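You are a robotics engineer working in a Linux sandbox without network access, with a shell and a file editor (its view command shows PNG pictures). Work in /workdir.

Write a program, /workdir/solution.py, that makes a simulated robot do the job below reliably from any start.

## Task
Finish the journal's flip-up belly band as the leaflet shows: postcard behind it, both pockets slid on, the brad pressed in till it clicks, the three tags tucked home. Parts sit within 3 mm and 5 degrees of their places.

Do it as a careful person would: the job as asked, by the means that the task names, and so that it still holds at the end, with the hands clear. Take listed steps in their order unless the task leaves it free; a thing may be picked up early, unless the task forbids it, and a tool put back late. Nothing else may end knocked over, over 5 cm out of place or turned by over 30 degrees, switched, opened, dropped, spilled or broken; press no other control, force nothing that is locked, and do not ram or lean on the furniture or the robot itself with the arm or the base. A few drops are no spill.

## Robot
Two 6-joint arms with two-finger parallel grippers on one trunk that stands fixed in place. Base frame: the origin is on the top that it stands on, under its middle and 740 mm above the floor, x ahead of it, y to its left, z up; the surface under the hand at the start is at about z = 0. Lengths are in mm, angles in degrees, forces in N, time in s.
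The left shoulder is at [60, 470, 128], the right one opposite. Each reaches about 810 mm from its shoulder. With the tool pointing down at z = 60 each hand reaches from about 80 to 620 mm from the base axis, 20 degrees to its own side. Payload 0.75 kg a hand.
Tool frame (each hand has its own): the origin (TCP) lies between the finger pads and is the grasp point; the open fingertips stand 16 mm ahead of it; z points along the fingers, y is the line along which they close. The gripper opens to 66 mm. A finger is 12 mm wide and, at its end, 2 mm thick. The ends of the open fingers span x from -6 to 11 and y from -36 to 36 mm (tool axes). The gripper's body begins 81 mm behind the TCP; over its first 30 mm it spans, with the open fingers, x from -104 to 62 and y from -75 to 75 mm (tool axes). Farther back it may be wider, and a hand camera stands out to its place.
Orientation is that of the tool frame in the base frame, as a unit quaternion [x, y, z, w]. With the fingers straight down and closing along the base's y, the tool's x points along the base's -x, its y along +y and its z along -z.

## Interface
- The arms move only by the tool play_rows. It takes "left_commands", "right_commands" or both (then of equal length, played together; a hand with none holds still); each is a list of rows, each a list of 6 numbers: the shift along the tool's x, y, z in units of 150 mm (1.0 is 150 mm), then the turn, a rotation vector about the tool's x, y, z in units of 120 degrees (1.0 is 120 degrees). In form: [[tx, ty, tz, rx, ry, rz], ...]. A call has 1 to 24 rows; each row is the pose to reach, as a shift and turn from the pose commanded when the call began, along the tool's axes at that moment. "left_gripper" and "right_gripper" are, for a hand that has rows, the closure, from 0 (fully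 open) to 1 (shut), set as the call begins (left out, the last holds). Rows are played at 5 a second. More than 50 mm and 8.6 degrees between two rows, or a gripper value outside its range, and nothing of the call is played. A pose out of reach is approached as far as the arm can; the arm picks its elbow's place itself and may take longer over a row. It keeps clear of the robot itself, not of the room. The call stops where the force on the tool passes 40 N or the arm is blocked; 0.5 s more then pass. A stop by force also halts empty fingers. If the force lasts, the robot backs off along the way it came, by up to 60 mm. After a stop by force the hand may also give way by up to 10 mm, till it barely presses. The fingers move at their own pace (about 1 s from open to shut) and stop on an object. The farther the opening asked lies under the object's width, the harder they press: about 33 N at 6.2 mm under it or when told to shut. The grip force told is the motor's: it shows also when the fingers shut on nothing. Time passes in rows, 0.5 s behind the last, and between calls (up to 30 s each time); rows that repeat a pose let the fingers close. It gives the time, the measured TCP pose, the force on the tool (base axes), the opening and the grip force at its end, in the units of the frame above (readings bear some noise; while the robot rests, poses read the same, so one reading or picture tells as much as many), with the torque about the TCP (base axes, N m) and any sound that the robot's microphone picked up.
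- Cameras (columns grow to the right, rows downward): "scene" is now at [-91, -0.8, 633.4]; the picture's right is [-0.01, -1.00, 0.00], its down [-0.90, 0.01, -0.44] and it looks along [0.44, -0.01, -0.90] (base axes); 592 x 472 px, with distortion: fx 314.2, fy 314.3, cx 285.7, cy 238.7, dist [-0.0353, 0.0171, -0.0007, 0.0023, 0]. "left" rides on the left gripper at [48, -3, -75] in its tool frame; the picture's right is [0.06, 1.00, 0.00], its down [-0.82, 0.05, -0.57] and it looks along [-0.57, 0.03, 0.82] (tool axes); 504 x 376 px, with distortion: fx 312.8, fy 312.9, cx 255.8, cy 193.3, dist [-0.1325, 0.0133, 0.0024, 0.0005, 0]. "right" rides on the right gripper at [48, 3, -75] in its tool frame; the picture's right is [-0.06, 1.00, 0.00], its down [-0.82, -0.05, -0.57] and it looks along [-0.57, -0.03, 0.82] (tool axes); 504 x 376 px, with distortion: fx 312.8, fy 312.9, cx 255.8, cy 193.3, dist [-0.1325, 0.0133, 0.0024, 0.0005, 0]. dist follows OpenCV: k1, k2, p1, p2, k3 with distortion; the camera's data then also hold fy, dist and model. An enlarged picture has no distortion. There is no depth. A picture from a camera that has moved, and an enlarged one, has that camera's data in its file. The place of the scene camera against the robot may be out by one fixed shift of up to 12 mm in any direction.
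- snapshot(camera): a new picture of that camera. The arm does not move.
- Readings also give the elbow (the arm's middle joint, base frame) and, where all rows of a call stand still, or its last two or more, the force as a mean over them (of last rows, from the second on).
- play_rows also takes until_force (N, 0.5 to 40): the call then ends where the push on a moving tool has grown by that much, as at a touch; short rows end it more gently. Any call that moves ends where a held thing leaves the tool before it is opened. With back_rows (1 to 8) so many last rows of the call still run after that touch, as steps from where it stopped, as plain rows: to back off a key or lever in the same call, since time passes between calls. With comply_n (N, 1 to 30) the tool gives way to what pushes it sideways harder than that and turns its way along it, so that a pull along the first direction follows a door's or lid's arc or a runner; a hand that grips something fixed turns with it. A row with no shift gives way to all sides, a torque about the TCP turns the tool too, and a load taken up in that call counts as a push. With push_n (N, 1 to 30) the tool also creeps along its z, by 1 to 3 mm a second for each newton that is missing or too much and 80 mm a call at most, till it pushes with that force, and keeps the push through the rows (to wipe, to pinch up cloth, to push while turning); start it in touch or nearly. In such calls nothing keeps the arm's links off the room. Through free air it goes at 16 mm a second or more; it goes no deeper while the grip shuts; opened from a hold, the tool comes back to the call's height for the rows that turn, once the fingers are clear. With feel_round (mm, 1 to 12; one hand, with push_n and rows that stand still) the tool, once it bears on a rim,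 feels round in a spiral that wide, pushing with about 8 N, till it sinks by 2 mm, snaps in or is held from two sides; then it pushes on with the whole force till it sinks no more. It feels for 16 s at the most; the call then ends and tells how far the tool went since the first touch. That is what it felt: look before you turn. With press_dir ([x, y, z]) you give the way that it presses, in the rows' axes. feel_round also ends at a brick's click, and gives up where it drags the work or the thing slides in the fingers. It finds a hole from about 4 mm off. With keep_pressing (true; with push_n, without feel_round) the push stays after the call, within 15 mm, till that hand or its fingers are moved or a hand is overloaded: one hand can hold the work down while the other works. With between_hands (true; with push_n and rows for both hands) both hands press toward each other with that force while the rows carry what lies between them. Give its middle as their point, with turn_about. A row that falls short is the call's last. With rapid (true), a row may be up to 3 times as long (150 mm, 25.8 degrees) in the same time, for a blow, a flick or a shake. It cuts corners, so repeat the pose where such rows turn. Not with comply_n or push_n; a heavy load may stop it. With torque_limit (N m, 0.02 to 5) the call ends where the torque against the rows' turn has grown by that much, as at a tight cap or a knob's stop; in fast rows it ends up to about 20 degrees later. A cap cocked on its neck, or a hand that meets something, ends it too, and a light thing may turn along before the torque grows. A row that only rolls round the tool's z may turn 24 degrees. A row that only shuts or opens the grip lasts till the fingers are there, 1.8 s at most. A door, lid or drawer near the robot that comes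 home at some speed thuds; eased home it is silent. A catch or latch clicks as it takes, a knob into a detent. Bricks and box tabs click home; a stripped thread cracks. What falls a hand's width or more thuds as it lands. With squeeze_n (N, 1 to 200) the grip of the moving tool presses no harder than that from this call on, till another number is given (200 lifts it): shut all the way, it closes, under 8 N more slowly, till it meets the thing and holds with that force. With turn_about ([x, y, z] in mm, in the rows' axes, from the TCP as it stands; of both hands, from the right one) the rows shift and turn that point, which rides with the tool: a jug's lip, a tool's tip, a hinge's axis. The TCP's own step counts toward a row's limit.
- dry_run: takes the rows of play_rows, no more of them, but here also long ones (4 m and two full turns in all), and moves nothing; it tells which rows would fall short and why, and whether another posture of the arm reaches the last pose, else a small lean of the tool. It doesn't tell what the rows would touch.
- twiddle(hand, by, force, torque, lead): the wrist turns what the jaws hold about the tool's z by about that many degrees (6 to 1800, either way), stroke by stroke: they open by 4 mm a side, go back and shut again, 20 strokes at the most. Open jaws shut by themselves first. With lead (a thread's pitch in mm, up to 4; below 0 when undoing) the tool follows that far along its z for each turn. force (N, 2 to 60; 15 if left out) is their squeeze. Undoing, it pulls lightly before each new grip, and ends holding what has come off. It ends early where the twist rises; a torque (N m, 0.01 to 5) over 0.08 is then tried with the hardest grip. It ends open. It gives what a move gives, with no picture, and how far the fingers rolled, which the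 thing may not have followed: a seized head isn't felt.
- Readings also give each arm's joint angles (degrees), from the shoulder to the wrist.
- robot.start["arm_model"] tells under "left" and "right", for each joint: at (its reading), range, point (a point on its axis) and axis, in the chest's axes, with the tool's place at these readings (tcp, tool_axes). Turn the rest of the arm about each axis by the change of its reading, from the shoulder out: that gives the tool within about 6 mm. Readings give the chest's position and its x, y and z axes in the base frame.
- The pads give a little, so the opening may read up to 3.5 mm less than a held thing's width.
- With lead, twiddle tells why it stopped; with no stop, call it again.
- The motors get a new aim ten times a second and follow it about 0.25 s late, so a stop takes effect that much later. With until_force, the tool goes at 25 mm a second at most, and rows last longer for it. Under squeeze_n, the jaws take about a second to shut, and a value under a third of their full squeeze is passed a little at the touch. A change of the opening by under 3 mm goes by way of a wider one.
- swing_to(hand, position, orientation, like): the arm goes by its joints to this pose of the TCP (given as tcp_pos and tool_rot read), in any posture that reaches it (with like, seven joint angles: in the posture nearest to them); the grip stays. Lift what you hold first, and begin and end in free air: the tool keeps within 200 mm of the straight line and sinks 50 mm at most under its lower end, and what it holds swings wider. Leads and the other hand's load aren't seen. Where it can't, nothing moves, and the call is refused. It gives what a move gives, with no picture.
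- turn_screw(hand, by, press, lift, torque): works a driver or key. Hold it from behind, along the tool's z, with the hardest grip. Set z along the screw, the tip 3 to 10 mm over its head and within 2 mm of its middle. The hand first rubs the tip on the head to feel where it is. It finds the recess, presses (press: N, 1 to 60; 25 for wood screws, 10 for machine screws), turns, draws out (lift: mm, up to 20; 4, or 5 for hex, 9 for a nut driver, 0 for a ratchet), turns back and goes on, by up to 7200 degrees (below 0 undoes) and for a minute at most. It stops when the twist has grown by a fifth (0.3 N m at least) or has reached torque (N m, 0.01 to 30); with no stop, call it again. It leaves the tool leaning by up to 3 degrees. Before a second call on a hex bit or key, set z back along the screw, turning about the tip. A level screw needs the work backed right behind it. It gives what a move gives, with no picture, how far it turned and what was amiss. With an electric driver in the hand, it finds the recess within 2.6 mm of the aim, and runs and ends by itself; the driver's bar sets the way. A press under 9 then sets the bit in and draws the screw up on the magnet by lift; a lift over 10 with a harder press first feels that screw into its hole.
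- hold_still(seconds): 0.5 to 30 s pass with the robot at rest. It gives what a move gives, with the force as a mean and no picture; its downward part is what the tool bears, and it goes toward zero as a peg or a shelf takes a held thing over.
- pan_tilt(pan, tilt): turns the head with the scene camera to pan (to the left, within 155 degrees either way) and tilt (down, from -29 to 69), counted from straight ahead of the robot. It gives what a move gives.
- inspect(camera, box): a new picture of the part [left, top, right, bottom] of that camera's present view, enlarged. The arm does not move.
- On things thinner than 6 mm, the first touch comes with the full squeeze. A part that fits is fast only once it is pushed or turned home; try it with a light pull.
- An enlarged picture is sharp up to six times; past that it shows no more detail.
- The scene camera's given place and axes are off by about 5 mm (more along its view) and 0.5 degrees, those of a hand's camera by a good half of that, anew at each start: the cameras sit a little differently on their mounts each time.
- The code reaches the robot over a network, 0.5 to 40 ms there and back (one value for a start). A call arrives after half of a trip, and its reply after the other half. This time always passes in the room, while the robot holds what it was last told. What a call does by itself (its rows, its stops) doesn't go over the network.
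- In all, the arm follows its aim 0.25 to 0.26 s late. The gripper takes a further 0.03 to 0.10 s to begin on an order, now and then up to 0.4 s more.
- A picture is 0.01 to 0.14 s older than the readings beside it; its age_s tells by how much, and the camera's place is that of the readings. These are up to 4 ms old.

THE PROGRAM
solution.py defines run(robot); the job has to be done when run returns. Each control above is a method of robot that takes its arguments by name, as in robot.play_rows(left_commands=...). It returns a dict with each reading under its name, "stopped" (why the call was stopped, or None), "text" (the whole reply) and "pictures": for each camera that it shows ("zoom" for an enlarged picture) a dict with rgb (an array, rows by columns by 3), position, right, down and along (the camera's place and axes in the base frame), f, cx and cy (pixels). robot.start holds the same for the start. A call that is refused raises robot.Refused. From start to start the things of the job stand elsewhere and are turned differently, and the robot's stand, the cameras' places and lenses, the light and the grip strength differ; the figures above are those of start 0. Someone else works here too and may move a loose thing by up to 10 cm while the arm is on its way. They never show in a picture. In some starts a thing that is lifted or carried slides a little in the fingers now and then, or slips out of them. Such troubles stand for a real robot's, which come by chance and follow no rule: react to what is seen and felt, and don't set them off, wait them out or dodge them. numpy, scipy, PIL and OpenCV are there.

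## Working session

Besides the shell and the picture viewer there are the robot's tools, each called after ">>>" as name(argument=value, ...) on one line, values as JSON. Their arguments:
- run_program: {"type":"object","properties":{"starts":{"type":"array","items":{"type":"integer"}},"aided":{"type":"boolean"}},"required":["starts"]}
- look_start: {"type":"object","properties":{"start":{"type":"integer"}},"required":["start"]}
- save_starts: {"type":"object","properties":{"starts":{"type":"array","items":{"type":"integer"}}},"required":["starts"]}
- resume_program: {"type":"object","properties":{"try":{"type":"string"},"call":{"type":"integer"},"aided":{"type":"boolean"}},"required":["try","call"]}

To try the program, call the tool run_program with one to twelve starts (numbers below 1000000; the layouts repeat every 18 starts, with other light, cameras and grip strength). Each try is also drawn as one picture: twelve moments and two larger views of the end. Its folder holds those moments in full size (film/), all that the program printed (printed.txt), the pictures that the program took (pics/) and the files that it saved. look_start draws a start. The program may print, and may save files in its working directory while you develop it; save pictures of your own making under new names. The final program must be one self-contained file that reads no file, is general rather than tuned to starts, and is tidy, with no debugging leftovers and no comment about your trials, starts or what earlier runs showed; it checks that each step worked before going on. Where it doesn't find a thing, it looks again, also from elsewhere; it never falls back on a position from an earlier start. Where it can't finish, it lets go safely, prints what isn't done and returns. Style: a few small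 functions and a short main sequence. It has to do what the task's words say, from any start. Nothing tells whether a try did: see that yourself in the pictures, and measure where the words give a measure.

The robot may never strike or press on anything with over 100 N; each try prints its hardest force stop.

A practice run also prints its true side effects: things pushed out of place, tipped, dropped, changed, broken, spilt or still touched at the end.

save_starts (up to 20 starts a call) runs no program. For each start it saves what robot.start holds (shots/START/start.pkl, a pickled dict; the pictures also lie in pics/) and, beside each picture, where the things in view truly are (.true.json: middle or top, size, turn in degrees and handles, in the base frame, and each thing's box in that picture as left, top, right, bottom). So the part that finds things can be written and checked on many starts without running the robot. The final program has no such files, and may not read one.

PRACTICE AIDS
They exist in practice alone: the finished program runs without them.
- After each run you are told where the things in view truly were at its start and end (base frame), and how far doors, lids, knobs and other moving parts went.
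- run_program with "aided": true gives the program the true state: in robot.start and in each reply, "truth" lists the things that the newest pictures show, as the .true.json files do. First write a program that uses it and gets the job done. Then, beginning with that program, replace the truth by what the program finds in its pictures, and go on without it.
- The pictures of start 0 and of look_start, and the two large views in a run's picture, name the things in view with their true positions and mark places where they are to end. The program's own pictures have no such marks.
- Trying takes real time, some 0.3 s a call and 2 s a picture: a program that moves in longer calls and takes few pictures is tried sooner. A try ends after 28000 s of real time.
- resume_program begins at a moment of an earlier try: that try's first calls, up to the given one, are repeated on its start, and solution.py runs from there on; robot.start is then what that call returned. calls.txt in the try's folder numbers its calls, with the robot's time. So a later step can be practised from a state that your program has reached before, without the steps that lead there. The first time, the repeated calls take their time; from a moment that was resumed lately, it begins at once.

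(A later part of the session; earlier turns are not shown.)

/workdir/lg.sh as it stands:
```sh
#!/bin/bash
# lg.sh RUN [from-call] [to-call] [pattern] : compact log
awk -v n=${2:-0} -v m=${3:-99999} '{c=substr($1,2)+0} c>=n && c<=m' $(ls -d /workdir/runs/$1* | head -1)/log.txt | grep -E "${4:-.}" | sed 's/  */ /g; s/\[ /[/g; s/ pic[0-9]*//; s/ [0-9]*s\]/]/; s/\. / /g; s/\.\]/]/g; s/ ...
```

```bash
cd /workdir; ./lg.sh 065_start244 0 1000 'PRINT|PLAN|BRAD' | tail -22; echo;  ./lg.sh 065_start241 0 1300 'PRINT|PLAN|BRAD|WHERE|NOTE' | cut -c1-150 | head -120
```

```text
[533] BRAD 2 sup 0.89 (array([168.3, -185.2, 25.1]), 91, -44)
[533] PLAN right take [170 -187 23 -44 -20 0] put [170 -185 21 -45 -21 0] tilt 90
[581] BRAD 2 sup 0.87 (array([170.3, -184.9, 25.1]), 91, -45)
[581] PLAN right take [172 -186 23 -45 -20 -0] put [170 -185 21 -45 -21 0] tilt 90
[629] BRAD 2 sup 0.88 (array([169.8, -184.7, 25.3]), 91, -45)
[629] PLAN right take [171 -186 23 -45 -20 0] put [170 -185 21 -45 -21 -0] tilt 90
[660] PRINT the brad cannot be turned upright
[677] BRAD 2 sup 0.87 (array([170.1, -184.6, 25.1]), 91, -45)
[677] PLAN right take [172 -186 23 -45 -20 0] put [170 -185 21 -45 -21 0] tilt 90
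[724] BRAD 2 sup 0.88 (array([170.4, -183.8, 25.3]), 91, -45)
[724] PLAN right take [172 -185 23 -45 -20 0] put [170 -185 21 -45 -21 -0] tilt 90
[774] BRAD 2 sup 0.88 (array([168.6, -185 , 25.2]), 91, -45)
[774] PLAN right take [170 -186 23 -45 -20 0] put [170 -185 21 -45 -21 0] tilt 90
[820] BRAD 2 sup 0.87 (array([168.8, -184.1, 25.3]), 90, -45)
[820] PLAN right take [170 -186 23 -45 -20 0] put [170 -185 21 -45 -20 -0] tilt 90
[851] PRINT the brad cannot be turned upright
[868] BRAD 2 sup 0.93 (array([169.5, -183.9, 25.1]), 90, -46)
[868] PLAN right take [171 -185 23 -46 -20 0] put [170 -185 21 -45 -20 0] tilt 90
[915] BRAD 2 sup 0.89 (array([169.7, -184.3, 25.2]), 91, -45)
[915] PLAN right take [171 -186 23 -45 -20 0] put [170 -185 21 -45 -21 0] tilt 90
[963] BRAD 2 sup 0.91 (array([170.7, -183.8, 25.3]), 90, -46)
[963] PLAN right take [172 -185 23 -46 -20 0] put [170 -185 21 -45 -20 0] tilt 90

[174] PRINT PLANT rose pocket at [90 -85]
[174] WHERE Trouble finish/place_part/thread_pocket/_ca3
[205] PRINT PLANT rose pocket at [91 -125]
[205] WHERE Trouble finish/place_part/thread_pocket/_ca3
[266] PRINT PLANT rose pocket at [118 -127]
[266] WHERE Trouble finish/place_part/thread_pocket/_ca3
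[278] PRINT the right arm was stopped (out of reach)
[278] WHERE Trouble finish/place_part/bring_over/take/move/_pl/play
[298] PRINT the right arm was stopped (out of reach)
[298] WHERE Trouble finish/place_part/bring_over/take/glide/step/_pl/play
[308] PRINT the right arm was stopped (out of reach)
[308] WHERE Trouble finish/place_part/bring_over/look_at/hop/move/_pl/play
[374] PRINT PLANT rose pocket at [71 -121]
[374] WHERE Trouble finish/place_part/thread_pocket/_ca3
[513] BRAD 2 sup 0.92 (array([145 , -235.9, 13.5]), 179, -6)
[513] PLAN right take [145 -235 13 45 -20 -1] put [157 -42 28 130 -20 0] tilt 180
[513] PLANTED brad
[563] BRAD 2 sup 0.95 (array([158.5, -42.9, 28 ]), 179, 27)
[563] PLAN right take [160 -42 27 45 -51 -0] put [172 -183 21 135 40 0] tilt 90
[619] BRAD 2 sup 0.86 (array([173.4, -181.1, 22.3]), 91, -45)
[619] PLAN right take [174 -182 21 135 -48 0] put [149 10 34 -50 43 -0] tilt 0
[643] PRINT PLANT brad at [109 -107]
[643] WHERE Trouble finish/press_brad/_ca3
[661] BRAD 2 sup 0.38 (array([135.6, 59.8, -8.3]), 92, -41)
[673] BRAD 2 sup 0.92 (array([121.5, 17.1, 6.6]), 91, -32)
[673] PLAN right take [123 16 5 148 -20 0] put [172 -183 21 135 -19 0] tilt 90
[684] PRINT the right hand has met something
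[684] WHERE Trouble finish/press_brad/pick_up_brad/take/glide/step
[704] BRAD 2 sup 0.97 (array([120.3, 18.4, 5.3]), 90, -33)
[704] PLAN right take [122 17 3 -33 0 -0] put [172 -184 21 -45 -0 0] tilt 90
[714] PRINT the right hand has met something
[714] WHERE Trouble finish/press_brad/pick_up_brad/take/glide/step
[735] BRAD 2 sup 0.44 (array([125.7, -43.1, 56.1]), 16, -48)
[748] BRAD 2 sup 0.39 (array([341.9, 5.1, 29.9]), 91, -97)
[761] BRAD 2 sup 0.34 (array([311.3, 37.8, -6.7]), 60, -134)
[774] BRAD 2 sup 0.31 (array([280.9, 68.9, 25.7]), 91, -7)
[787] BRAD 2 sup 0.42 (array([224.9, -36.5, 23 ]), 16, -49)
[789] PRINT the brad is not to be seen
[789] WHERE Trouble finish/press_brad/pick_up_brad/find_brad
[805] BRAD 2 sup 0.40 (array([124.7, -37.3, 53.5]), 33, 80)
[818] BRAD 2 sup 0.40 (array([340.5, 5.9, 30.6]), 68, -134)
[831] BRAD 2 sup 0.34 (array([278.7, 69 , 26.2]), 91, 174)
[844] BRAD 2 sup 0.38 (array([308.7, 36.5, -2.8]), 12, -112)
[846] PRINT the brad is not to be seen
[846] WHERE Trouble finish/press_brad/pick_up_brad/find_brad
[862] BRAD 2 sup 0.45 (array([126.7, -45.8, 65.8]), 141, -116)
[875] BRAD 2 sup 0.42 (array([338.5, 2.3, 27.8]), 92, -96)
[888] BRAD 2 sup 0.29 (array([280.9, 69.3, 25.9]), 96, -13)
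[901] BRAD 2 sup 0.39 (array([221.9, -31.4, 20.9]), 90, 173)
[903] PRINT the brad is not to be seen
[903] WHERE Trouble finish/press_brad/pick_up_brad/find_brad
[919] BRAD 2 sup 0.42 (array([127 , -39.6, 54.6]), 20, -124)
[932] BRAD 2 sup 0.42 (array([338.3, 3.5, 28.6]), 86, -13)
[945] BRAD 2 sup 0.39 (array([233.1, 75.2, 24.9]), 94, -7)
[958] BRAD 2 sup 0.34 (array([294.5, 23.7, 7.6]), 89, -98)
[960] PRINT the brad is not to be seen
[960] WHERE Trouble finish/press_brad/pick_up_brad/find_brad
[976] BRAD 2 sup 0.41 (array([125.3, -35.7, 55.6]), 91, 178)
[989] BRAD 2 sup 0.43 (array([340.6, 5.6, 30.5]), 70, -139)
[1002] BRAD 2 sup 0.32 (array([278.6, 68.9, 26.3]), 90, 173)
[1015] BRAD 2 sup 0.37 (array([220.8, -31.8, 20.8]), 94, 163)
[1017] PRINT the brad is not to be seen
[1017] WHERE Trouble finish/press_brad/pick_up_brad/find_brad
[1033] BRAD 2 sup 0.45 (array([124.1, -39.7, 61.9]), 88, 179)
[1046] BRAD 2 sup 0.39 (array([341.9, 5.2, 30.3]), 91, -95)
[1059] BRAD 2 sup 0.42 (array([244.3, 71.7, 20 ]), 93, 174)
[1072] BRAD 2 sup 0.32 (array([294.4, 23.5, 8 ]), 9, -97)
[1074] PRINT the brad is not to be seen
[1074] WHERE Trouble finish/press_brad/pick_up_brad/find_brad
[1090] BRAD 2 sup 0.94 (array([118.7, 16.6, 6 ]), 92, -33)
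[1090] PLAN right take [121 15 4 147 0 0] put [173 -184 21 135 2 0] tilt 90
[1099] PRINT the right hand has met something
[1099] WHERE Trouble finish/press_brad/pick_up_brad/take/glide/step
[1119] BRAD 2 sup 0.83 (array([118.6, 16 , 6.7]), 92, -32)
[1119] PLAN right take [120 15 5 -32 20 0] put [172 -183 21 -45 18 0] tilt 90
[1131] PRINT the right hand has met something
[1131] WHERE Trouble finish/press_brad/pick_up_brad/take/glide/step
[1152] BRAD 2 sup 0.89 (array([108.4, -0.3, 6.5]), 92, -29)
[1152] PLAN right take [110 -1 4 -29 0 -0] put [173 -184 21 -45 -2 0] tilt 90
[1174] PRINT the fingers do not get down to the brad
[1174] WHERE Trouble finish/press_brad/pick_up_brad/take
[1177] PRINT FAILED brad
[1177] PRINT END fern -0.2,0.4,0,0; rose -0.3,-0.2,0,0; blue -; brass -; kraft -; striped -; dotted - calls 1177
```

```bash
cd /workdir; ls; ls src; wc src/*.py; cat build.sh; cat src/a_geo.py src/b_vis.py
```

```text
__pycache__
build.sh
dev
lg.sh
multi.sh
pics
resume.sh
runs
shots
solution.py
src
src_bak1
src_bak2
src_bak3
src_bak4
src_bak5
src_bak6
src_bak7
src_bak8
src_bak9
st.sh
start0
surv
a_geo.py
b_vis.py
c_shapes.py
d_arm.py
e_task.py
f_steps.py
x1.py
x2.py
x3.py
x6.py
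z_debug.py
   72   251  1884 src/a_geo.py
  215  1654 11311 src/b_vis.py
  114   718  5189 src/c_shapes.py
  178  1185  9621 src/d_arm.py
  508  3235 24945 src/e_task.py
  369  2131 16779 src/f_steps.py
    4    16   151 src/x1.py
    2    14   102 src/x2.py
    4    23   147 src/x3.py
   28   174  1463 src/x6.py
  157  1169  9728 src/z_debug.py
 1651 10570 81320 total
#!/bin/bash
cd /workdir/src; if [ "$1" = final ]; then cat [a-y]_*.py > ../solution.py; else cat [a-y]_*.py z_debug.py $1 > ../solution.py; fi; python -m py_compile ../solution.py
import collections
import contextlib
import copy
import itertools
import re

import cv2
import numpy as np
from numpy.linalg import inv, norm
from scipy.optimize import least_squares
from scipy.spatial.transform import Rotation


class Trouble(Exception):
    """A step has not worked; the message says how."""


# ---------------------------------------------------------------- poses (4 x 4, mm)

def pose(p=(0, 0, 0), R=np.eye(3)):
    T = np.eye(4)
    T[:3, :3], T[:3, 3] = R, p
    return T


def rot(vector):
    return Rotation.from_rotvec(vector).as_matrix()


def at(x=0, y=0, z=0, yaw=0, pitch=0, roll=0):
    return pose((x, y, z), Rotation.from_euler('ZYX', [yaw, pitch, roll], degrees=True).as_matrix())


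def apply(T, points):
    return np.asarray(points) @ T[:3, :3].T + T[:3, 3]


def twist(A, B):
    """The shift and the turn (rad), in the outer axes, that take pose A to pose B."""
    return np.r_[B[:3, 3] - A[:3, 3], Rotation.from_matrix(B[:3, :3] @ A[:3, :3].T).as_rotvec()]


def distance(A, B, radius=0):
    """How far apart two poses are, a turn counting by its arc at this radius."""
    return norm(twist(A, B) * np.repeat([1, radius], 3))


def moved(T, by):
    return pose(T[:3, 3] + by[:3], rot(by[3:]) @ T[:3, :3])


def raised(T, by):
    return at(z=by) @ T


def spun(T, heading):
    """A pose spun about its own z axis till its y axis lies square to a heading (degrees)."""
    x = np.cross(at(yaw=heading)[:3, 1], T[:3, 2])
    return pose(T[:3, 3], np.c_[x / norm(x), np.cross(T[:3, 2], x / norm(x)), T[:3, 2]])


def yaw_of(T):
    return np.degrees(np.arctan2(T[1, 0], T[0, 0]))


def tilt_of(T):
    return np.degrees(np.arccos(np.clip(T[2, 2], -1, 1)))


def spread(xy, z, tilt, yaw):
    """Covariance of a pose from its standard deviations in mm and degrees."""
    return np.diag(np.r_[xy, xy, z, np.radians([tilt, tilt, yaw])] ** 2)


# ---------------------------------------------------------------- seeing

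class Camera:
    """One of the robot's cameras."""

    def __init__(self, robot, name):
        self.robot, self.name, self.lens = robot, name, robot.start['pictures'][name]

    def picture(self, place, points, margin):
        """An enlarged picture of these points and a margin (mm) round them, the camera being at place."""
        d = apply(inv(place), np.atleast_2d(points))
        d[:, 2] = np.maximum(d[:, 2], 30)
        rays = np.clip(d[:, :2] / d[:, 2:], -1, 1)
        pixels = self.lens['f'] * rays * (1 + self.lens['dist'][0] * (rays ** 2).sum(1, keepdims=True))
        size = np.array(self.lens['rgb'].shape[1::-1])
        pad = self.lens['f'] * margin / np.median(d[:, 2])
        low, high = (np.clip(p + [self.lens['cx'], self.lens['cy']], 0, size)
                     for p in (pixels.min(0) - pad, pixels.max(0) + pad))
        half = size / 2 * np.clip(((high - low) / size).max(), 1 / 6, 1)
        middle = np.clip((low + high) / 2, half, size - half)
        reply = self.robot.inspect(camera=self.name, box=np.r_[middle - half, middle + half].tolist())
        return Picture(reply['pictures']['zoom'], place)


def camera_place(data):
    return pose(data['position'], Rotation.from_matrix(np.c_[data['right'], data['down'], data['along']]).as_matrix())


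class Picture:
    """An undistorted picture, kept as log colours so that light and colour cast cancel at edges."""

    def __init__(self, data, camera):
        self.log = np.log(cv2.GaussianBlur(data['rgb'].astype(np.float32), (0, 0), 0.6) + 12)
        self.f, self.centre, self.camera = data['f'], np.array([data['cx'], data['cy']]), camera

    def pixels(self, points):
        d = apply(inv(self.camera), points)
        return self.centre + self.f * d[..., :2] / np.maximum(d[..., 2:], 1)

    def sample(self, pixels):
        flat = pixels.reshape(len(pixels), -1, 2).astype(np.float32)
        colours = cv2.remap(self.log, flat, None, cv2.INTER_LINEAR, borderValue=(np.nan,) * 3)
        return colours.reshape(*pixels.shape[:-1], 3)

    def plan(self, T, cell, n):
        """The xy plane of a pose as seen square on, in n by n cells of so many mm."""
        x, y = np.meshgrid(*[(np.arange(3 * n) - 3 * n // 2) * cell / 3] * 2)
        fine = self.sample(self.pixels(apply(T, np.dstack([x, y, 0 * x]))))
        return cv2.resize(fine, (n, n), interpolation=cv2.INTER_AREA)

    def without(self, *bodies):
        """The same picture with the convex hulls of these sets of points blanked."""
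        other = copy.copy(self)
        other.log = self.log.copy()
        for points in bodies:
            hull = cv2.convexHull(np.int32(np.clip(self.pixels(points), -9999, 9999)))
            cv2.fillConvexPoly(other.log, hull, (np.nan,) * 3)
            cv2.polylines(other.log, [hull], True, (np.nan,) * 3, 4)
        return other


def silhouette(shape, T, eye):
    """The ends of a shape's edge pieces as seen from eye: the lower edge where a side face shows."""
    a, b, up = apply(T, shape[:, :3]), apply(T, shape[:, 3:6]), T[:3, 2]
    facing = (np.cross(b - a, up) * (eye - a)).sum(1) > 0
    drop = np.outer((facing == (up @ (eye - T[:3, 3]) > 0)) * shape[:, 6], up)
    return a - drop, b - drop


def search(picture, shape, T, reach, turn):
    """Slide and turn a shape in its plane, by up to reach (mm) and turn (degrees); best pose and score."""
    size = norm(shape[:, :2], axis=1).max()
    cell, top, eye = max(size / 20, reach / 200), T[2, 3] + np.median(shape[:, 2]), picture.camera[:3, 3]
    shifts, margin = int(reach / cell) + 1, int((size + 20) / cell)
    plan, slopes = picture.plan(at(*T[:2, 3], top), cell, 2 * (shifts + margin) + 1), {}
    for key in set(map(tuple, shape[:, 7:])):
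        gy, gx = np.nan_to_num(np.gradient(cv2.GaussianBlur(plan @ np.float32(key), (3, 3), 0.5)))
        slopes[key] = np.array([gx, gy]) / (np.hypot(gx, gy) + 0.04)
    best, pieces = (-1, T), shape[::len(shape) // 70 + 1]
    for yaw in np.arange(-turn, turn + 1, 4):
        U = moved(T, np.r_[0, 0, 0, 0, 0, np.radians(yaw)])
        a, b = (eye + (p - eye) * (top - eye[2]) / (p[:, 2:] - eye[2]) for p in silhouette(pieces, U, eye))
        cells = np.clip(np.round(((a + b) / 2 - T[:3, 3]) / cell), -margin, margin).astype(int) + margin
        along = np.float32((b - a) / norm(b - a, axis=1, keepdims=True))
        score = 0
        for (i, j, _), (dx, dy, _), key in zip(cells, along, pieces[:, 7:]):
            gx, gy = slopes[tuple(key)][:, j:j + 2 * shifts + 1, i:i + 2 * shifts + 1]
            score = score + dx * gy - dy * gx
        j, i = np.unravel_index(score.argmax(), score.shape)
        if score[j, i] / len(pieces) > best[0]:
            best = score[j, i] / len(pieces), at((i - shifts) * cell, (j - shifts) * cell) @ U
    return best[::-1]


def spot(picture, key, T, reach):
    """Slide a pose in its plane, by up to reach (mm), onto the small patch that stands out most in a colour key."""
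    cells = int(reach / 1.5) + 5
    strength = picture.plan(T, 1.5, 2 * cells + 1) @ np.float32(key)
    glint, small, large = (cv2.getStructuringElement(cv2.MORPH_ELLIPSE, (n, n)) for n in (5, 7, 15))
    patches = cv2.morphologyEx(np.nan_to_num(strength, nan=-9), cv2.MORPH_CLOSE, glint)
    patches = cv2.blur(cv2.erode(patches, small), (3, 3))
    patches -= cv2.morphologyEx(np.nan_to_num(strength, nan=9), cv2.MORPH_OPEN, large)
    j, i = np.unravel_index(patches.argmax(), patches.shape)
    return T @ at((i - cells) * 1.5, (j - cells) * 1.5)


def meeting(pictures, points):
    """Where the lines of sight to a point in each picture meet, and the nearest point to that on each line."""
    rays = np.array(points) - [picture.camera[:3, 3] for picture in pictures]
    across = np.array([np.eye(3) - 0.98 * np.outer(ray, ray) / (ray @ ray) for ray in rays])
    middle = np.linalg.solve(across.sum(0), np.einsum('nij,nj->i', across, points))
    return middle, [middle + A @ (point - middle) for A, point in zip(across, points)]


def on_sight_line(picture, T, expected):
    """Slide a pose along its line of sight till it is nearest to the expected one, heights counting double."""
    ray, weights = T[:3, 3] - picture.camera[:3, 3], np.array([1, 1, 4])
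    return pose(ray * (weights * ray @ (expected - T)[:3, 3]) / (weights * ray @ ray)) @ T


def find_edges(picture, shape, T, reach):
    """For each edge piece in view: its middle, the plane through the camera in which the picture
    shows its edge (normal and offset), how clear that edge is, and the size of a pixel there."""
    eye, axes = picture.camera[:3, 3], picture.camera[:3, :3]
    shape = shape(apply(inv(T), eye)) if callable(shape) else shape
    a, b = silhouette(shape, T, eye)
    pa, pb = picture.pixels(a), picture.pixels(b)
    shown = np.isfinite(picture.sample(np.stack([pa, pb], axis=1))).all((1, 2))
    if not shown.any():
        return np.zeros((0, 9))
    middle, pa, pb, key = (a + b)[shown] / 2, pa[shown], pb[shown], shape[shown, 7:]
    out = (pb - pa)[:, ::-1] * [-1, 1] / norm(pb - pa, axis=1, keepdims=True)
    out *= np.sign(T[:3, 2] @ (eye - T[:3, 3]))
    pixel = (middle - eye) @ axes[:, 2] / picture.f
    radius = np.clip(reach / pixel, 1.5, 60)
    k = np.arange(-radius.max() - 2, radius.max() + 2, 0.5)
    strip = pa[:, None] + np.linspace(0, 1, 7)[:, None] * (pb - pa)[:, None]
    profile = np.median(picture.sample(strip[:, :, None] + k[:, None] * out[:, None, None]), axis=1)
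    step, k = np.nan_to_num(profile[:, :-4] - profile[:, 4:]), k[2:-2]
    strength = np.maximum((step * key[:, None]).sum(2), 0)
    near = np.maximum(1 - 0.6 * (k / radius[:, None]) ** 2, 0) * (abs(k) <= radius[:, None])
    peaks = (strength[:, 1:-1] >= np.maximum(strength[:, :-2], strength[:, 2:])) * (strength * near)[:, 1:-1]
    i = peaks.argmax(1) + 1
    left, peak, right = (strength[np.arange(len(i)), i + d] for d in (-1, 0, 1))
    offset = k[i] + 0.25 * np.clip((right - left) / (2 * peak - left - right + 1e-6), -1, 1)
    found = (pa + pb) / 2 + offset[:, None] * out - picture.centre
    normal = np.c_[out, -(found * out).sum(1) / picture.f] @ axes.T
    return np.c_[middle, normal, normal @ eye, np.clip(peaks.max(1) / 0.06, 0, 1) ** 2, pixel]


def fit(pictures, shape, T, doubt, reach):
    """Fit a shape's pose to the edges in pictures, from pose T with covariance doubt.
    Returns the pose and its support: the share of the edges in view that bear it out."""
    start, firmness = T, inv(doubt)
    for r in np.geomspace(reach, min(reach, 0.5), 5):
        edges = np.vstack([find_edges(p, shape, T, r) for p in pictures])
        if len(edges) < 6:
            return start, 0
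        points, normal, offset, clear, pixel = apply(inv(T), edges[:, :3]), edges[:, 3:6], *edges[:, 6:].T
        noise = np.hypot(0.08, 0.4 * pixel)
        for slack in np.geomspace(0.7, 0.25, 5) * r:
            arms = points @ T[:3, :3].T
            miss = offset - ((arms + T[:3, 3]) * normal).sum(1)
            J = np.c_[normal, np.cross(arms, normal)]
            width = np.hypot(slack, 2 * noise)
            weight = clear / (1 + (miss / width) ** 2) ** 2 / (0.5 * width) ** 2
            information = firmness + J.T @ (weight[:, None] * J)
            T = moved(T, np.linalg.solve(information, J.T @ (weight * miss) + firmness @ twist(T, start)))
    return T, np.mean(clear * (abs(miss) < width))


def refit(picture, shape, T, doubt, reach, enough=0.7):
    """Fit a shape's pose, and again with more freedom while its support is poor."""
    best = T, 0
    for loose in (1, 2.5, 5):
        found, support = fit([picture], shape, T, doubt * loose ** 2, reach * loose ** 0.8)
        if loose > 1:
            found, support = fit([picture], shape, found, doubt * loose, 2)
        if support > best[1] + 0.1:
            best = found, support
        if best[1] > enough:
            break
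    return best


def refit_thick(picture, shape, T, doubt):
    """Fit a thick thing from several starts, as its lower edges may be taken for its upper ones."""
    best = T, 0
    for x, y in (0, 0), (5, 0), (0, 5), (-5, 0), (0, -5):
        best = max(best, refit(picture, shape, at(x, y) @ T, doubt, 9), key=lambda found: found[1])
        if best[1] > 0.84:
            break
    return best


# How a flat part may lie, on its stand, the page, another part or the table: height, tilt and way of the tilt.
LIES = [(z, 0, 0) for z in (15, 22, 30, 0)] + [(z, tilt, way) for z, tilt, step in (
    (9, 10, 90), (19, 10, 90), (29, 10, 90), (14, 28, 45), (28, 28, 90)) for way in range(0, 360, step)]


def locate(picture, shape, T):
    """Fit a flat part that shows about where T does, however it lies."""
    eye, best = picture.camera[:3, 3], (T, 0)
    for z, tilt, way in LIES:
        middle = eye + (T[:3, 3] - eye) * (z - eye[2]) / (T[2, 3] - eye[2])
        guess, _ = search(picture, shape, at(*middle, yaw_of(T) + way, tilt) @ at(yaw=-way), 16, 16)
        guess, _ = fit([picture], shape, guess, spread(4, 0.5 + tilt / 8, 0.3 + tilt / 4, 3), 4)
        found, support = fit([picture], shape, guess, spread(2, 1, 1 + tilt / 8, 2), 2)
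        if support > best[1] + 0.04:
            best = found, support
        if best[1] > 0.78:
            break
    return best
```

```bash
cd /workdir; cat src/c_shapes.py src/d_arm.py
```

```text
# ---------------------------------------------------------------- the things' outlines

# Colour keys: weights of log red, green and blue that are higher on a thing than around it.
YELLOW, MAGENTA, BLUE, GREEN = (.5, .5, -1), (.5, -1.2, .7), (-1, 0, 1), (-1, 1, 0)
KRAFT, PALE, BRIGHT, DARK = (.4, .3, -1), (-.2, -.1, .7), (.15, .15, .15), (-.15, -.15, -.15)
BRASS, CREAM, WINE = (.3, .45, -.95), (-1.2, 1.2, .5), (.5, -1.3, .6)


def cut_up(corners, step):
    """Both ends of the pieces, none longer than step, that a closed polygon is cut into."""
    ring = np.vstack([corners, corners[:1]])
    counts = np.cumsum(np.r_[0, np.floor(norm(np.diff(ring, axis=0), axis=1) / step) + 1])
    cuts = np.transpose([np.interp(np.arange(counts[-1] + 1), counts, axis) for axis in ring.T])
    return cuts[:-1], cuts[1:]


def outline(corners, top, thickness, key, step=4):
    """Edge pieces of a counter-clockwise polygon; each row: both ends, the thickness, the colour key."""
    return np.array([np.r_[a, top, b, top, thickness, key] for a, b in zip(*cut_up(corners, step))])


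def box(x0, x1, y0, y1):
    return np.array([(x0, y0), (x1, y0), (x1, y1), (x0, y1)])


def circle(x, y, radius, n=20):
    angles = np.linspace(0, 2 * np.pi, n, endpoint=False)
    return np.c_[np.cos(angles), np.sin(angles)] * radius * (1 + 3.3 / n ** 2) + (x, y)


def mirrored(half):
    return np.array(half + [(x, -y, *z) for x, y, *z in half[::-1]], float)


def placed(shape, T):
    return np.c_[apply(T, shape[:, :3]), apply(T, shape[:, 3:6]), shape[:, 6:]]


def card(corners, key, button_x, button_key, thickness=1.6):
    return np.vstack([outline(corners, 1.6, thickness, key), outline(circle(button_x, 0, 7.4), 10.6, 9, button_key)])


def pocket(key):
    body, lip = outline(box(-29, 19, -28, 28), 10, 10, KRAFT), outline(box(19, 29, -28, 28), 5.8, 5.8, KRAFT)
    walls = np.vstack([body, lip])
    return np.vstack([outline(box(-28.5, 18.5, -27.5, 27.5), 10, 0, key, 3),
                      walls[(walls[:, 0] != 19) | (walls[:, 3] != 19)]])


def fingertips(half_opening):
    """The outline of both fingertips in the hand's frame, as the hand's camera sees them."""
    one = np.array([(-6.9, 5.8, 10), (-4.9, 1.6, 0), (-4.9, -0.2, 0), (5.1, -0.2, 0), (7.9, 0.6, 10)])
    rows = []
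    for corners in (one + (0, half_opening, 0), ((one + (0, half_opening, 0)) * (1, -1, 1))[::-1]):
        for a, b in zip(corners, corners[1:]):
            cuts = np.linspace(a, b, 5)
            rows += [np.r_[p, q, 0, DARK] for p, q in zip(cuts, cuts[1:])]
    return np.array(rows)


def rings(*sizes):
    return np.array([(x, y, z) for radius, z in sizes for x, y in circle(0, 0, radius, 24)])


# The brad's frame: the middle of its head, z away from the pin.
HEAD, PIN = rings((7.94, -4), (7.94, 4), (5, 7)), rings((1.2, -14), (2, -13), (2, -10), (2, -7), (2, -4))


def brad(eye):
    """The brad's outline as seen from a point in its own frame."""
    across = np.linalg.svd(eye[None])[2][1:]
    across[0] *= np.sign(np.cross(*across) @ eye * eye[2])

    def flat(points):
        return np.float32(points @ across.T / (1 - points @ eye / (eye @ eye))[..., None])
    rows = []
    for part, other, step in ((HEAD, PIN, 2.5), (PIN, HEAD, 1.2)):
        a, b = cut_up(part[cv2.convexHull(flat(part), returnPoints=False).ravel()], step)
        cover = cv2.convexHull(flat(other))
        shown = [cv2.pointPolygonTest(cover, middle, False) < 0 for middle in flat((a + b) / 2).tolist()]
        rows.append(np.c_[a, b, np.tile((0, *BRASS), (len(a), 1))][shown & (norm(flat(a) - flat(b), axis=1) > 0.6)])
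    return np.vstack(rows)


def body(shape, T):
    """Points whose hull is about the space that a shape takes up."""
    if shape is brad:
        return apply(T, np.vstack([HEAD, PIN]))
    return apply(T, np.vstack([shape[:, :3], shape[:, :3] - shape[:, 6:7] * (0, 0, 1)]))


FINGER = np.array([[(-5, 0, 0), (5, 0, 0), (-5, 2, 0), (-20, 33, 75), (26, 5, 75), (26, 60, 60)],
                   [(-22, 3, 60), (-23.5, 20, 60), (-23.5, 60, 60), (-20, 33, 75), (26, 5, 75), (26, 60, 60)]])
GRIPPER = mirrored([(104, 22, 104), (116, 22, 127), (30, 75, 100), (-30, 75, 100), (-50, 8, 85), (-59, 8, 95)])
TAG = mirrored([(37.85, 11.4), (27.9, 21.35), (-34.9, 21.35), (-37.85, 18.4)])
SHAPES = {
    'postcard': card(box(-52, 52, -35, 35), YELLOW, -42, DARK),
    'rose pocket': pocket(MAGENTA),
    'blue pocket': pocket(BLUE),
    'kraft tag': card(TAG, YELLOW, 28, PALE),
    'striped tag': card(TAG * 0.995, CREAM, 28, (-.9, .6, 0), 0),
    'dotted tag': card(TAG, WINE, 28, YELLOW),
    'brad': brad,
    'board': outline(box(-105, 105, -125, 125), 8, 0, BRIGHT, 8),
    'journal': np.vstack([outline(box(3.55, 116.5, -114, 114), 22, 0, PALE, 6),
                          outline(box(-116.5, -3.55, -114, 114), 22, 0, BRIGHT, 6),
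                          outline(box(-89.8, -42.8, -87.5, -32.5), 26.2, 0, GREEN)]),
}
GREEN_POCKET = at(-71.3, -60, 16.2, 180)
SHAPES['green pocket'] = placed(SHAPES['journal'], inv(GREEN_POCKET))
LID = np.c_[box(-29, 19, -28, 28), [10] * 4]
BAND = placed(outline(mirrored([(112, 6), (100.5, 13.8), (-106, 13.8)]), 28.3, 1.6, YELLOW), at(60, yaw=-90))


# ---------------------------------------------------------------- an arm

# The hand's frame in the tool's: between the fingertips, z up the fingers, the camera on its -x side.
TIP = pose((3.6, 0, 16), np.diag([-1., 1, -1]))
WRIST = 0, 0, 216
JOINTS = [0, 1, 3, 4, 5, 6]


class Arm:
    """An arm with its hand camera. Its soft joints are led through their friction and steered by the
    readings; the readings' own errors (offset, shift) and the camera's place (eye) are calibrated."""

    def __init__(self, robot, side, sounds):
        self.robot, self.side, self.sounds, self.camera = robot, side, sounds, Camera(robot, side)
        self.sign = 1 if side == 'right' else -1
        model, chest = robot.start['arm_model'][side], np.array(robot.start['chest position'])
        self.zero, self.range = np.radians(model['at'])[JOINTS], np.radians(model['range'])[JOINTS]
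        self.points, self.axes = np.array(model['point'])[JOINTS] + chest, np.array(model['axis'])[JOINTS]
        self.home = pose(model['tcp'] + chest, Rotation.from_matrix(np.transpose(model['tool_axes'])).as_matrix())
        self.offset, self.shift, self.bias = np.zeros(6), np.zeros(3), np.zeros(6)
        self.read(robot.start)
        self.aim, self.unsure = self.q - np.radians([0, 0.4, 0, 0, 0, 0]) * max(self.stretch(self.q), 0), False
        self.eye = inv(self.chain(self.q)[0] @ TIP) @ camera_place(robot.start['pictures'][side])

    def chain(self, q):
        """The tool's pose and Jacobian at joint angles q."""
        T, axes, points = np.eye(4), [], []
        for axis, point, angle in zip(self.axes, self.points, q - self.zero):
            axes.append(T[:3, :3] @ axis)
            points.append(apply(T, point))
            R = rot(axis / norm(axis) * angle)
            T = T @ pose(point - R @ point, R)
        T = T @ self.home
        return T, np.vstack([np.cross(axes, T[:3, 3] - points).T, np.transpose(axes)])

    def read(self, reply):
        q = np.radians(reply[self.side + '_joint angles'])[JOINTS]
        T, J = self.chain(q)
        miss = reply[self.side + '_tcp_pos'] - T[:3, 3]
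        self.q = q + J[:3].T @ np.linalg.solve(J[:3] @ J[:3].T + 2e4 * np.eye(3), miss)
        self.opening, self.grasp = reply[self.side + '_grip_width'], reply[self.side + '_grip_force']
        self.sounds += re.findall('snap|click|pop', str(reply.get('heard')))

    @property
    def hand(self):
        return pose(self.shift) @ self.chain(self.q + self.offset)[0] @ TIP

    def angles(self, hand, q=None):
        """The joint readings at which the hand has this pose, or None if it is out of reach."""
        goal = pose(-self.shift) @ hand @ inv(TIP)
        if q is None:
            roll = (self.bearing(goal) - yaw_of(hand) + 180) % 360 - 180
            q = np.radians([self.sign * self.bearing(goal), 17, 92, 0, 69, self.sign * roll])
        for _ in range(40):
            T, J = self.chain(q + self.offset)
            change = np.linalg.solve(J, twist(T, goal))
            q = q + change / max(1, abs(change).max() / 0.3)
            if abs(change).max() < 1e-6:
                inside = (q > self.range[:, 0] + 0.04).all() and (q < self.range[:, 1] - 0.04).all()
                return q if inside and q[2] > np.radians(22) else None
        return None

    def reaches(self, *hands):
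        """Whether the arm takes all these hand poses with ease, and clear of the trunk."""
        links = np.linspace(self.points[0], [apply(hand, WRIST) for hand in hands], 50)
        return norm(links[..., :2], axis=2).min() > 72 and all(
            q is not None and q[2] > np.radians(42) and q[4] > np.radians(14) and abs(q[5]) < np.radians(160)
            for q in map(self.angles, hands))

    def bearing(self, T):
        return np.degrees(np.arctan2(*(T[:2, 3] - self.points[0, :2])[::-1]))

    def stretch(self, q):
        """How far out the wrist is: about 0 at half the reach, 1.5 at the full one."""
        return (norm(apply(self.chain(q)[0], (0, 0, -200))[:2] - self.points[0, :2]) - 320) / 170

    def lead(self, goal, q):
        """The command that takes the joints from q to goal against sag and friction."""
        sag = np.radians([0, -0.37 - 0.55 * self.stretch(goal), 0, 0, 0, 0])
        friction = np.radians([0.13, 0.9 + 0.22 * self.stretch(goal), 0.33, 0.12, 0.12, 0.15])
        return goal + sag + self.bias + friction * np.clip((goal - q) / np.radians(0.1), -1, 1)

    def play(self, commands, **options):
        """Send joint commands as rows, with more put in where a row would be too long."""
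        commands = [q for a, b in zip([self.aim, *commands], commands)
                    for q in np.linspace(a, b, int(distance(self.chain(a)[0], self.chain(b)[0], 330) / 47) + 2)[1:]]
        for first in range(0, len(commands), 24):
            start = inv(self.chain(self.aim)[0])
            rows = [twist(np.eye(4), start @ self.chain(q)[0]) / np.repeat([150, np.radians(120)], 3)
                    for q in commands[first:first + 24]]
            try:
                reply = self.robot.play_rows(**{self.side + '_commands': np.array(rows).tolist()}, **options)
            except self.robot.Refused as refusal:
                raise Trouble(f'the {self.side} arm refused a move: {refusal}') from refusal
            self.read(reply)
            self.aim = commands[first:first + 24][-1]
            if reply['stopped'] or 'out of reach' in reply['text']:
                self.aim, self.unsure = self.q, True
                raise Trouble(f"the {self.side} arm was stopped ({reply['stopped'] or 'out of reach'})")
        return reply

    def path(self, goal, stride, turn, swing=None):
        """Joint angles along the straight way to a hand pose. Where the shortest turn is beyond the wrist,
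        the hand turns as it would if each joint went evenly through its swing."""
        start, path = self.hand, [self.q]
        way = twist(start, goal)
        n = int(max(norm(way[:3]) / stride, np.degrees(norm(way[3:] if swing is None else 1.2 * swing)) / turn)) + 1
        for i in range(1, n + 1):
            hand = moved(start, way * i / n)
            if swing is not None:
                hand[:3, :3] = (self.chain(self.q + self.offset + swing * i / n)[0] @ TIP)[:3, :3]
            path.append(self.angles(hand, path[-1]))
            if swing is None and (path[-1] is None or path[-1][4] < 0.1):
                end = self.angles(goal)
                if end is not None and end[4] > 0.1:
                    return self.path(goal, stride, turn, end - self.q)
            if path[-1] is None:
                raise Trouble(f'the {self.side} hand cannot reach {goal[:3, 3].round()}')
        return path

    def move(self, goal, stride=22, learn=0):
        """Go straight in one call."""
        path = self.path(goal, stride, 5)
        self.bias[:3] *= 0.5
        commands = [self.lead(q, before) for before, q in zip(path, path[1:])]
        self.play(commands + commands[-1:])
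        # A stop resets the robot's command; where the arm gets to in free air tells what it is now.
        self.aim, self.unsure = self.aim + (1 if self.unsure else learn) * (self.q - path[-1]), False

    def hop(self, goal, height=75, stride=22):
        """Rise to a height, cross over and come down to goal."""
        if distance(self.hand, goal, 100) < 6:
            return
        height = max(height, goal[2, 3])
        if self.hand[2, 3] < height - 5:
            self.move(raised(self.hand, height - self.hand[2, 3]))
        self.move(raised(goal, height - goal[2, 3]), stride, learn=0.2)
        if height > goal[2, 3] + 1:
            self.move(goal, learn=0.2)

    def step(self, q, learn):
        way = self.chain(q)[0][:3, 3] - self.chain(self.q)[0][:3, 3]
        self.play([self.lead(q, self.q)] * 2)
        miss = self.chain(q)[0][:3, 3] - self.chain(self.q)[0][:3, 3]
        if norm(miss) > (5.5 if learn and miss @ way > 0 else 8) + 1.5 * self.stretch(q):
            self.unsure, self.bias = norm(miss) > 13, np.zeros(6)
            raise Trouble(f'the {self.side} hand has met something')
        self.bias = np.clip(self.bias + learn * np.clip(q - self.q, -0.004, 0.004), -0.02, 0.02)

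    def glide(self, goal, within=0.5, stride=5, patience=6, learn=0.4):
        """Go straight in short steps, then settle till the hand is within so many mm."""
        path = self.path(goal, stride, 2)
        for q in path[1:]:
            self.step(q, learn)
        for _ in range(patience):
            if norm(twist(self.hand, goal) * [0.7, 0.7, 1, 30, 30, 30]) < within:
                break
            self.step(path[-1], learn)

    def lean(self, goal, within=0.7, stride=5, patience=0):
        """Glide towards a pose that may lie in a contact; the soft joints keep the push light."""
        self.glide(goal, within, stride, patience, learn=0)

    def grip(self, opening, squeeze=200):
        """Set the opening (mm); 0 shuts the fingers with that squeeze (N)."""
        for _ in range(6):
            before = self.opening
            self.play([self.aim] * 2, squeeze_n=squeeze, **{self.side + '_gripper': 1 - opening / 66})
            if abs(self.opening - opening) < 1 or self.grasp > min(squeeze, 20) / 2 and before - self.opening < 1:
                break

    def picture(self, points, margin):
        """A picture of these points from the hand's camera, with the fingers blanked."""
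        hand, finger = self.hand, FINGER + (0, self.opening / 2, 0)
        picture = self.camera.picture(hand @ self.eye, points, margin)
        return picture.without(*apply(hand, finger), *apply(hand, finger * (1, -1, 1)))
```

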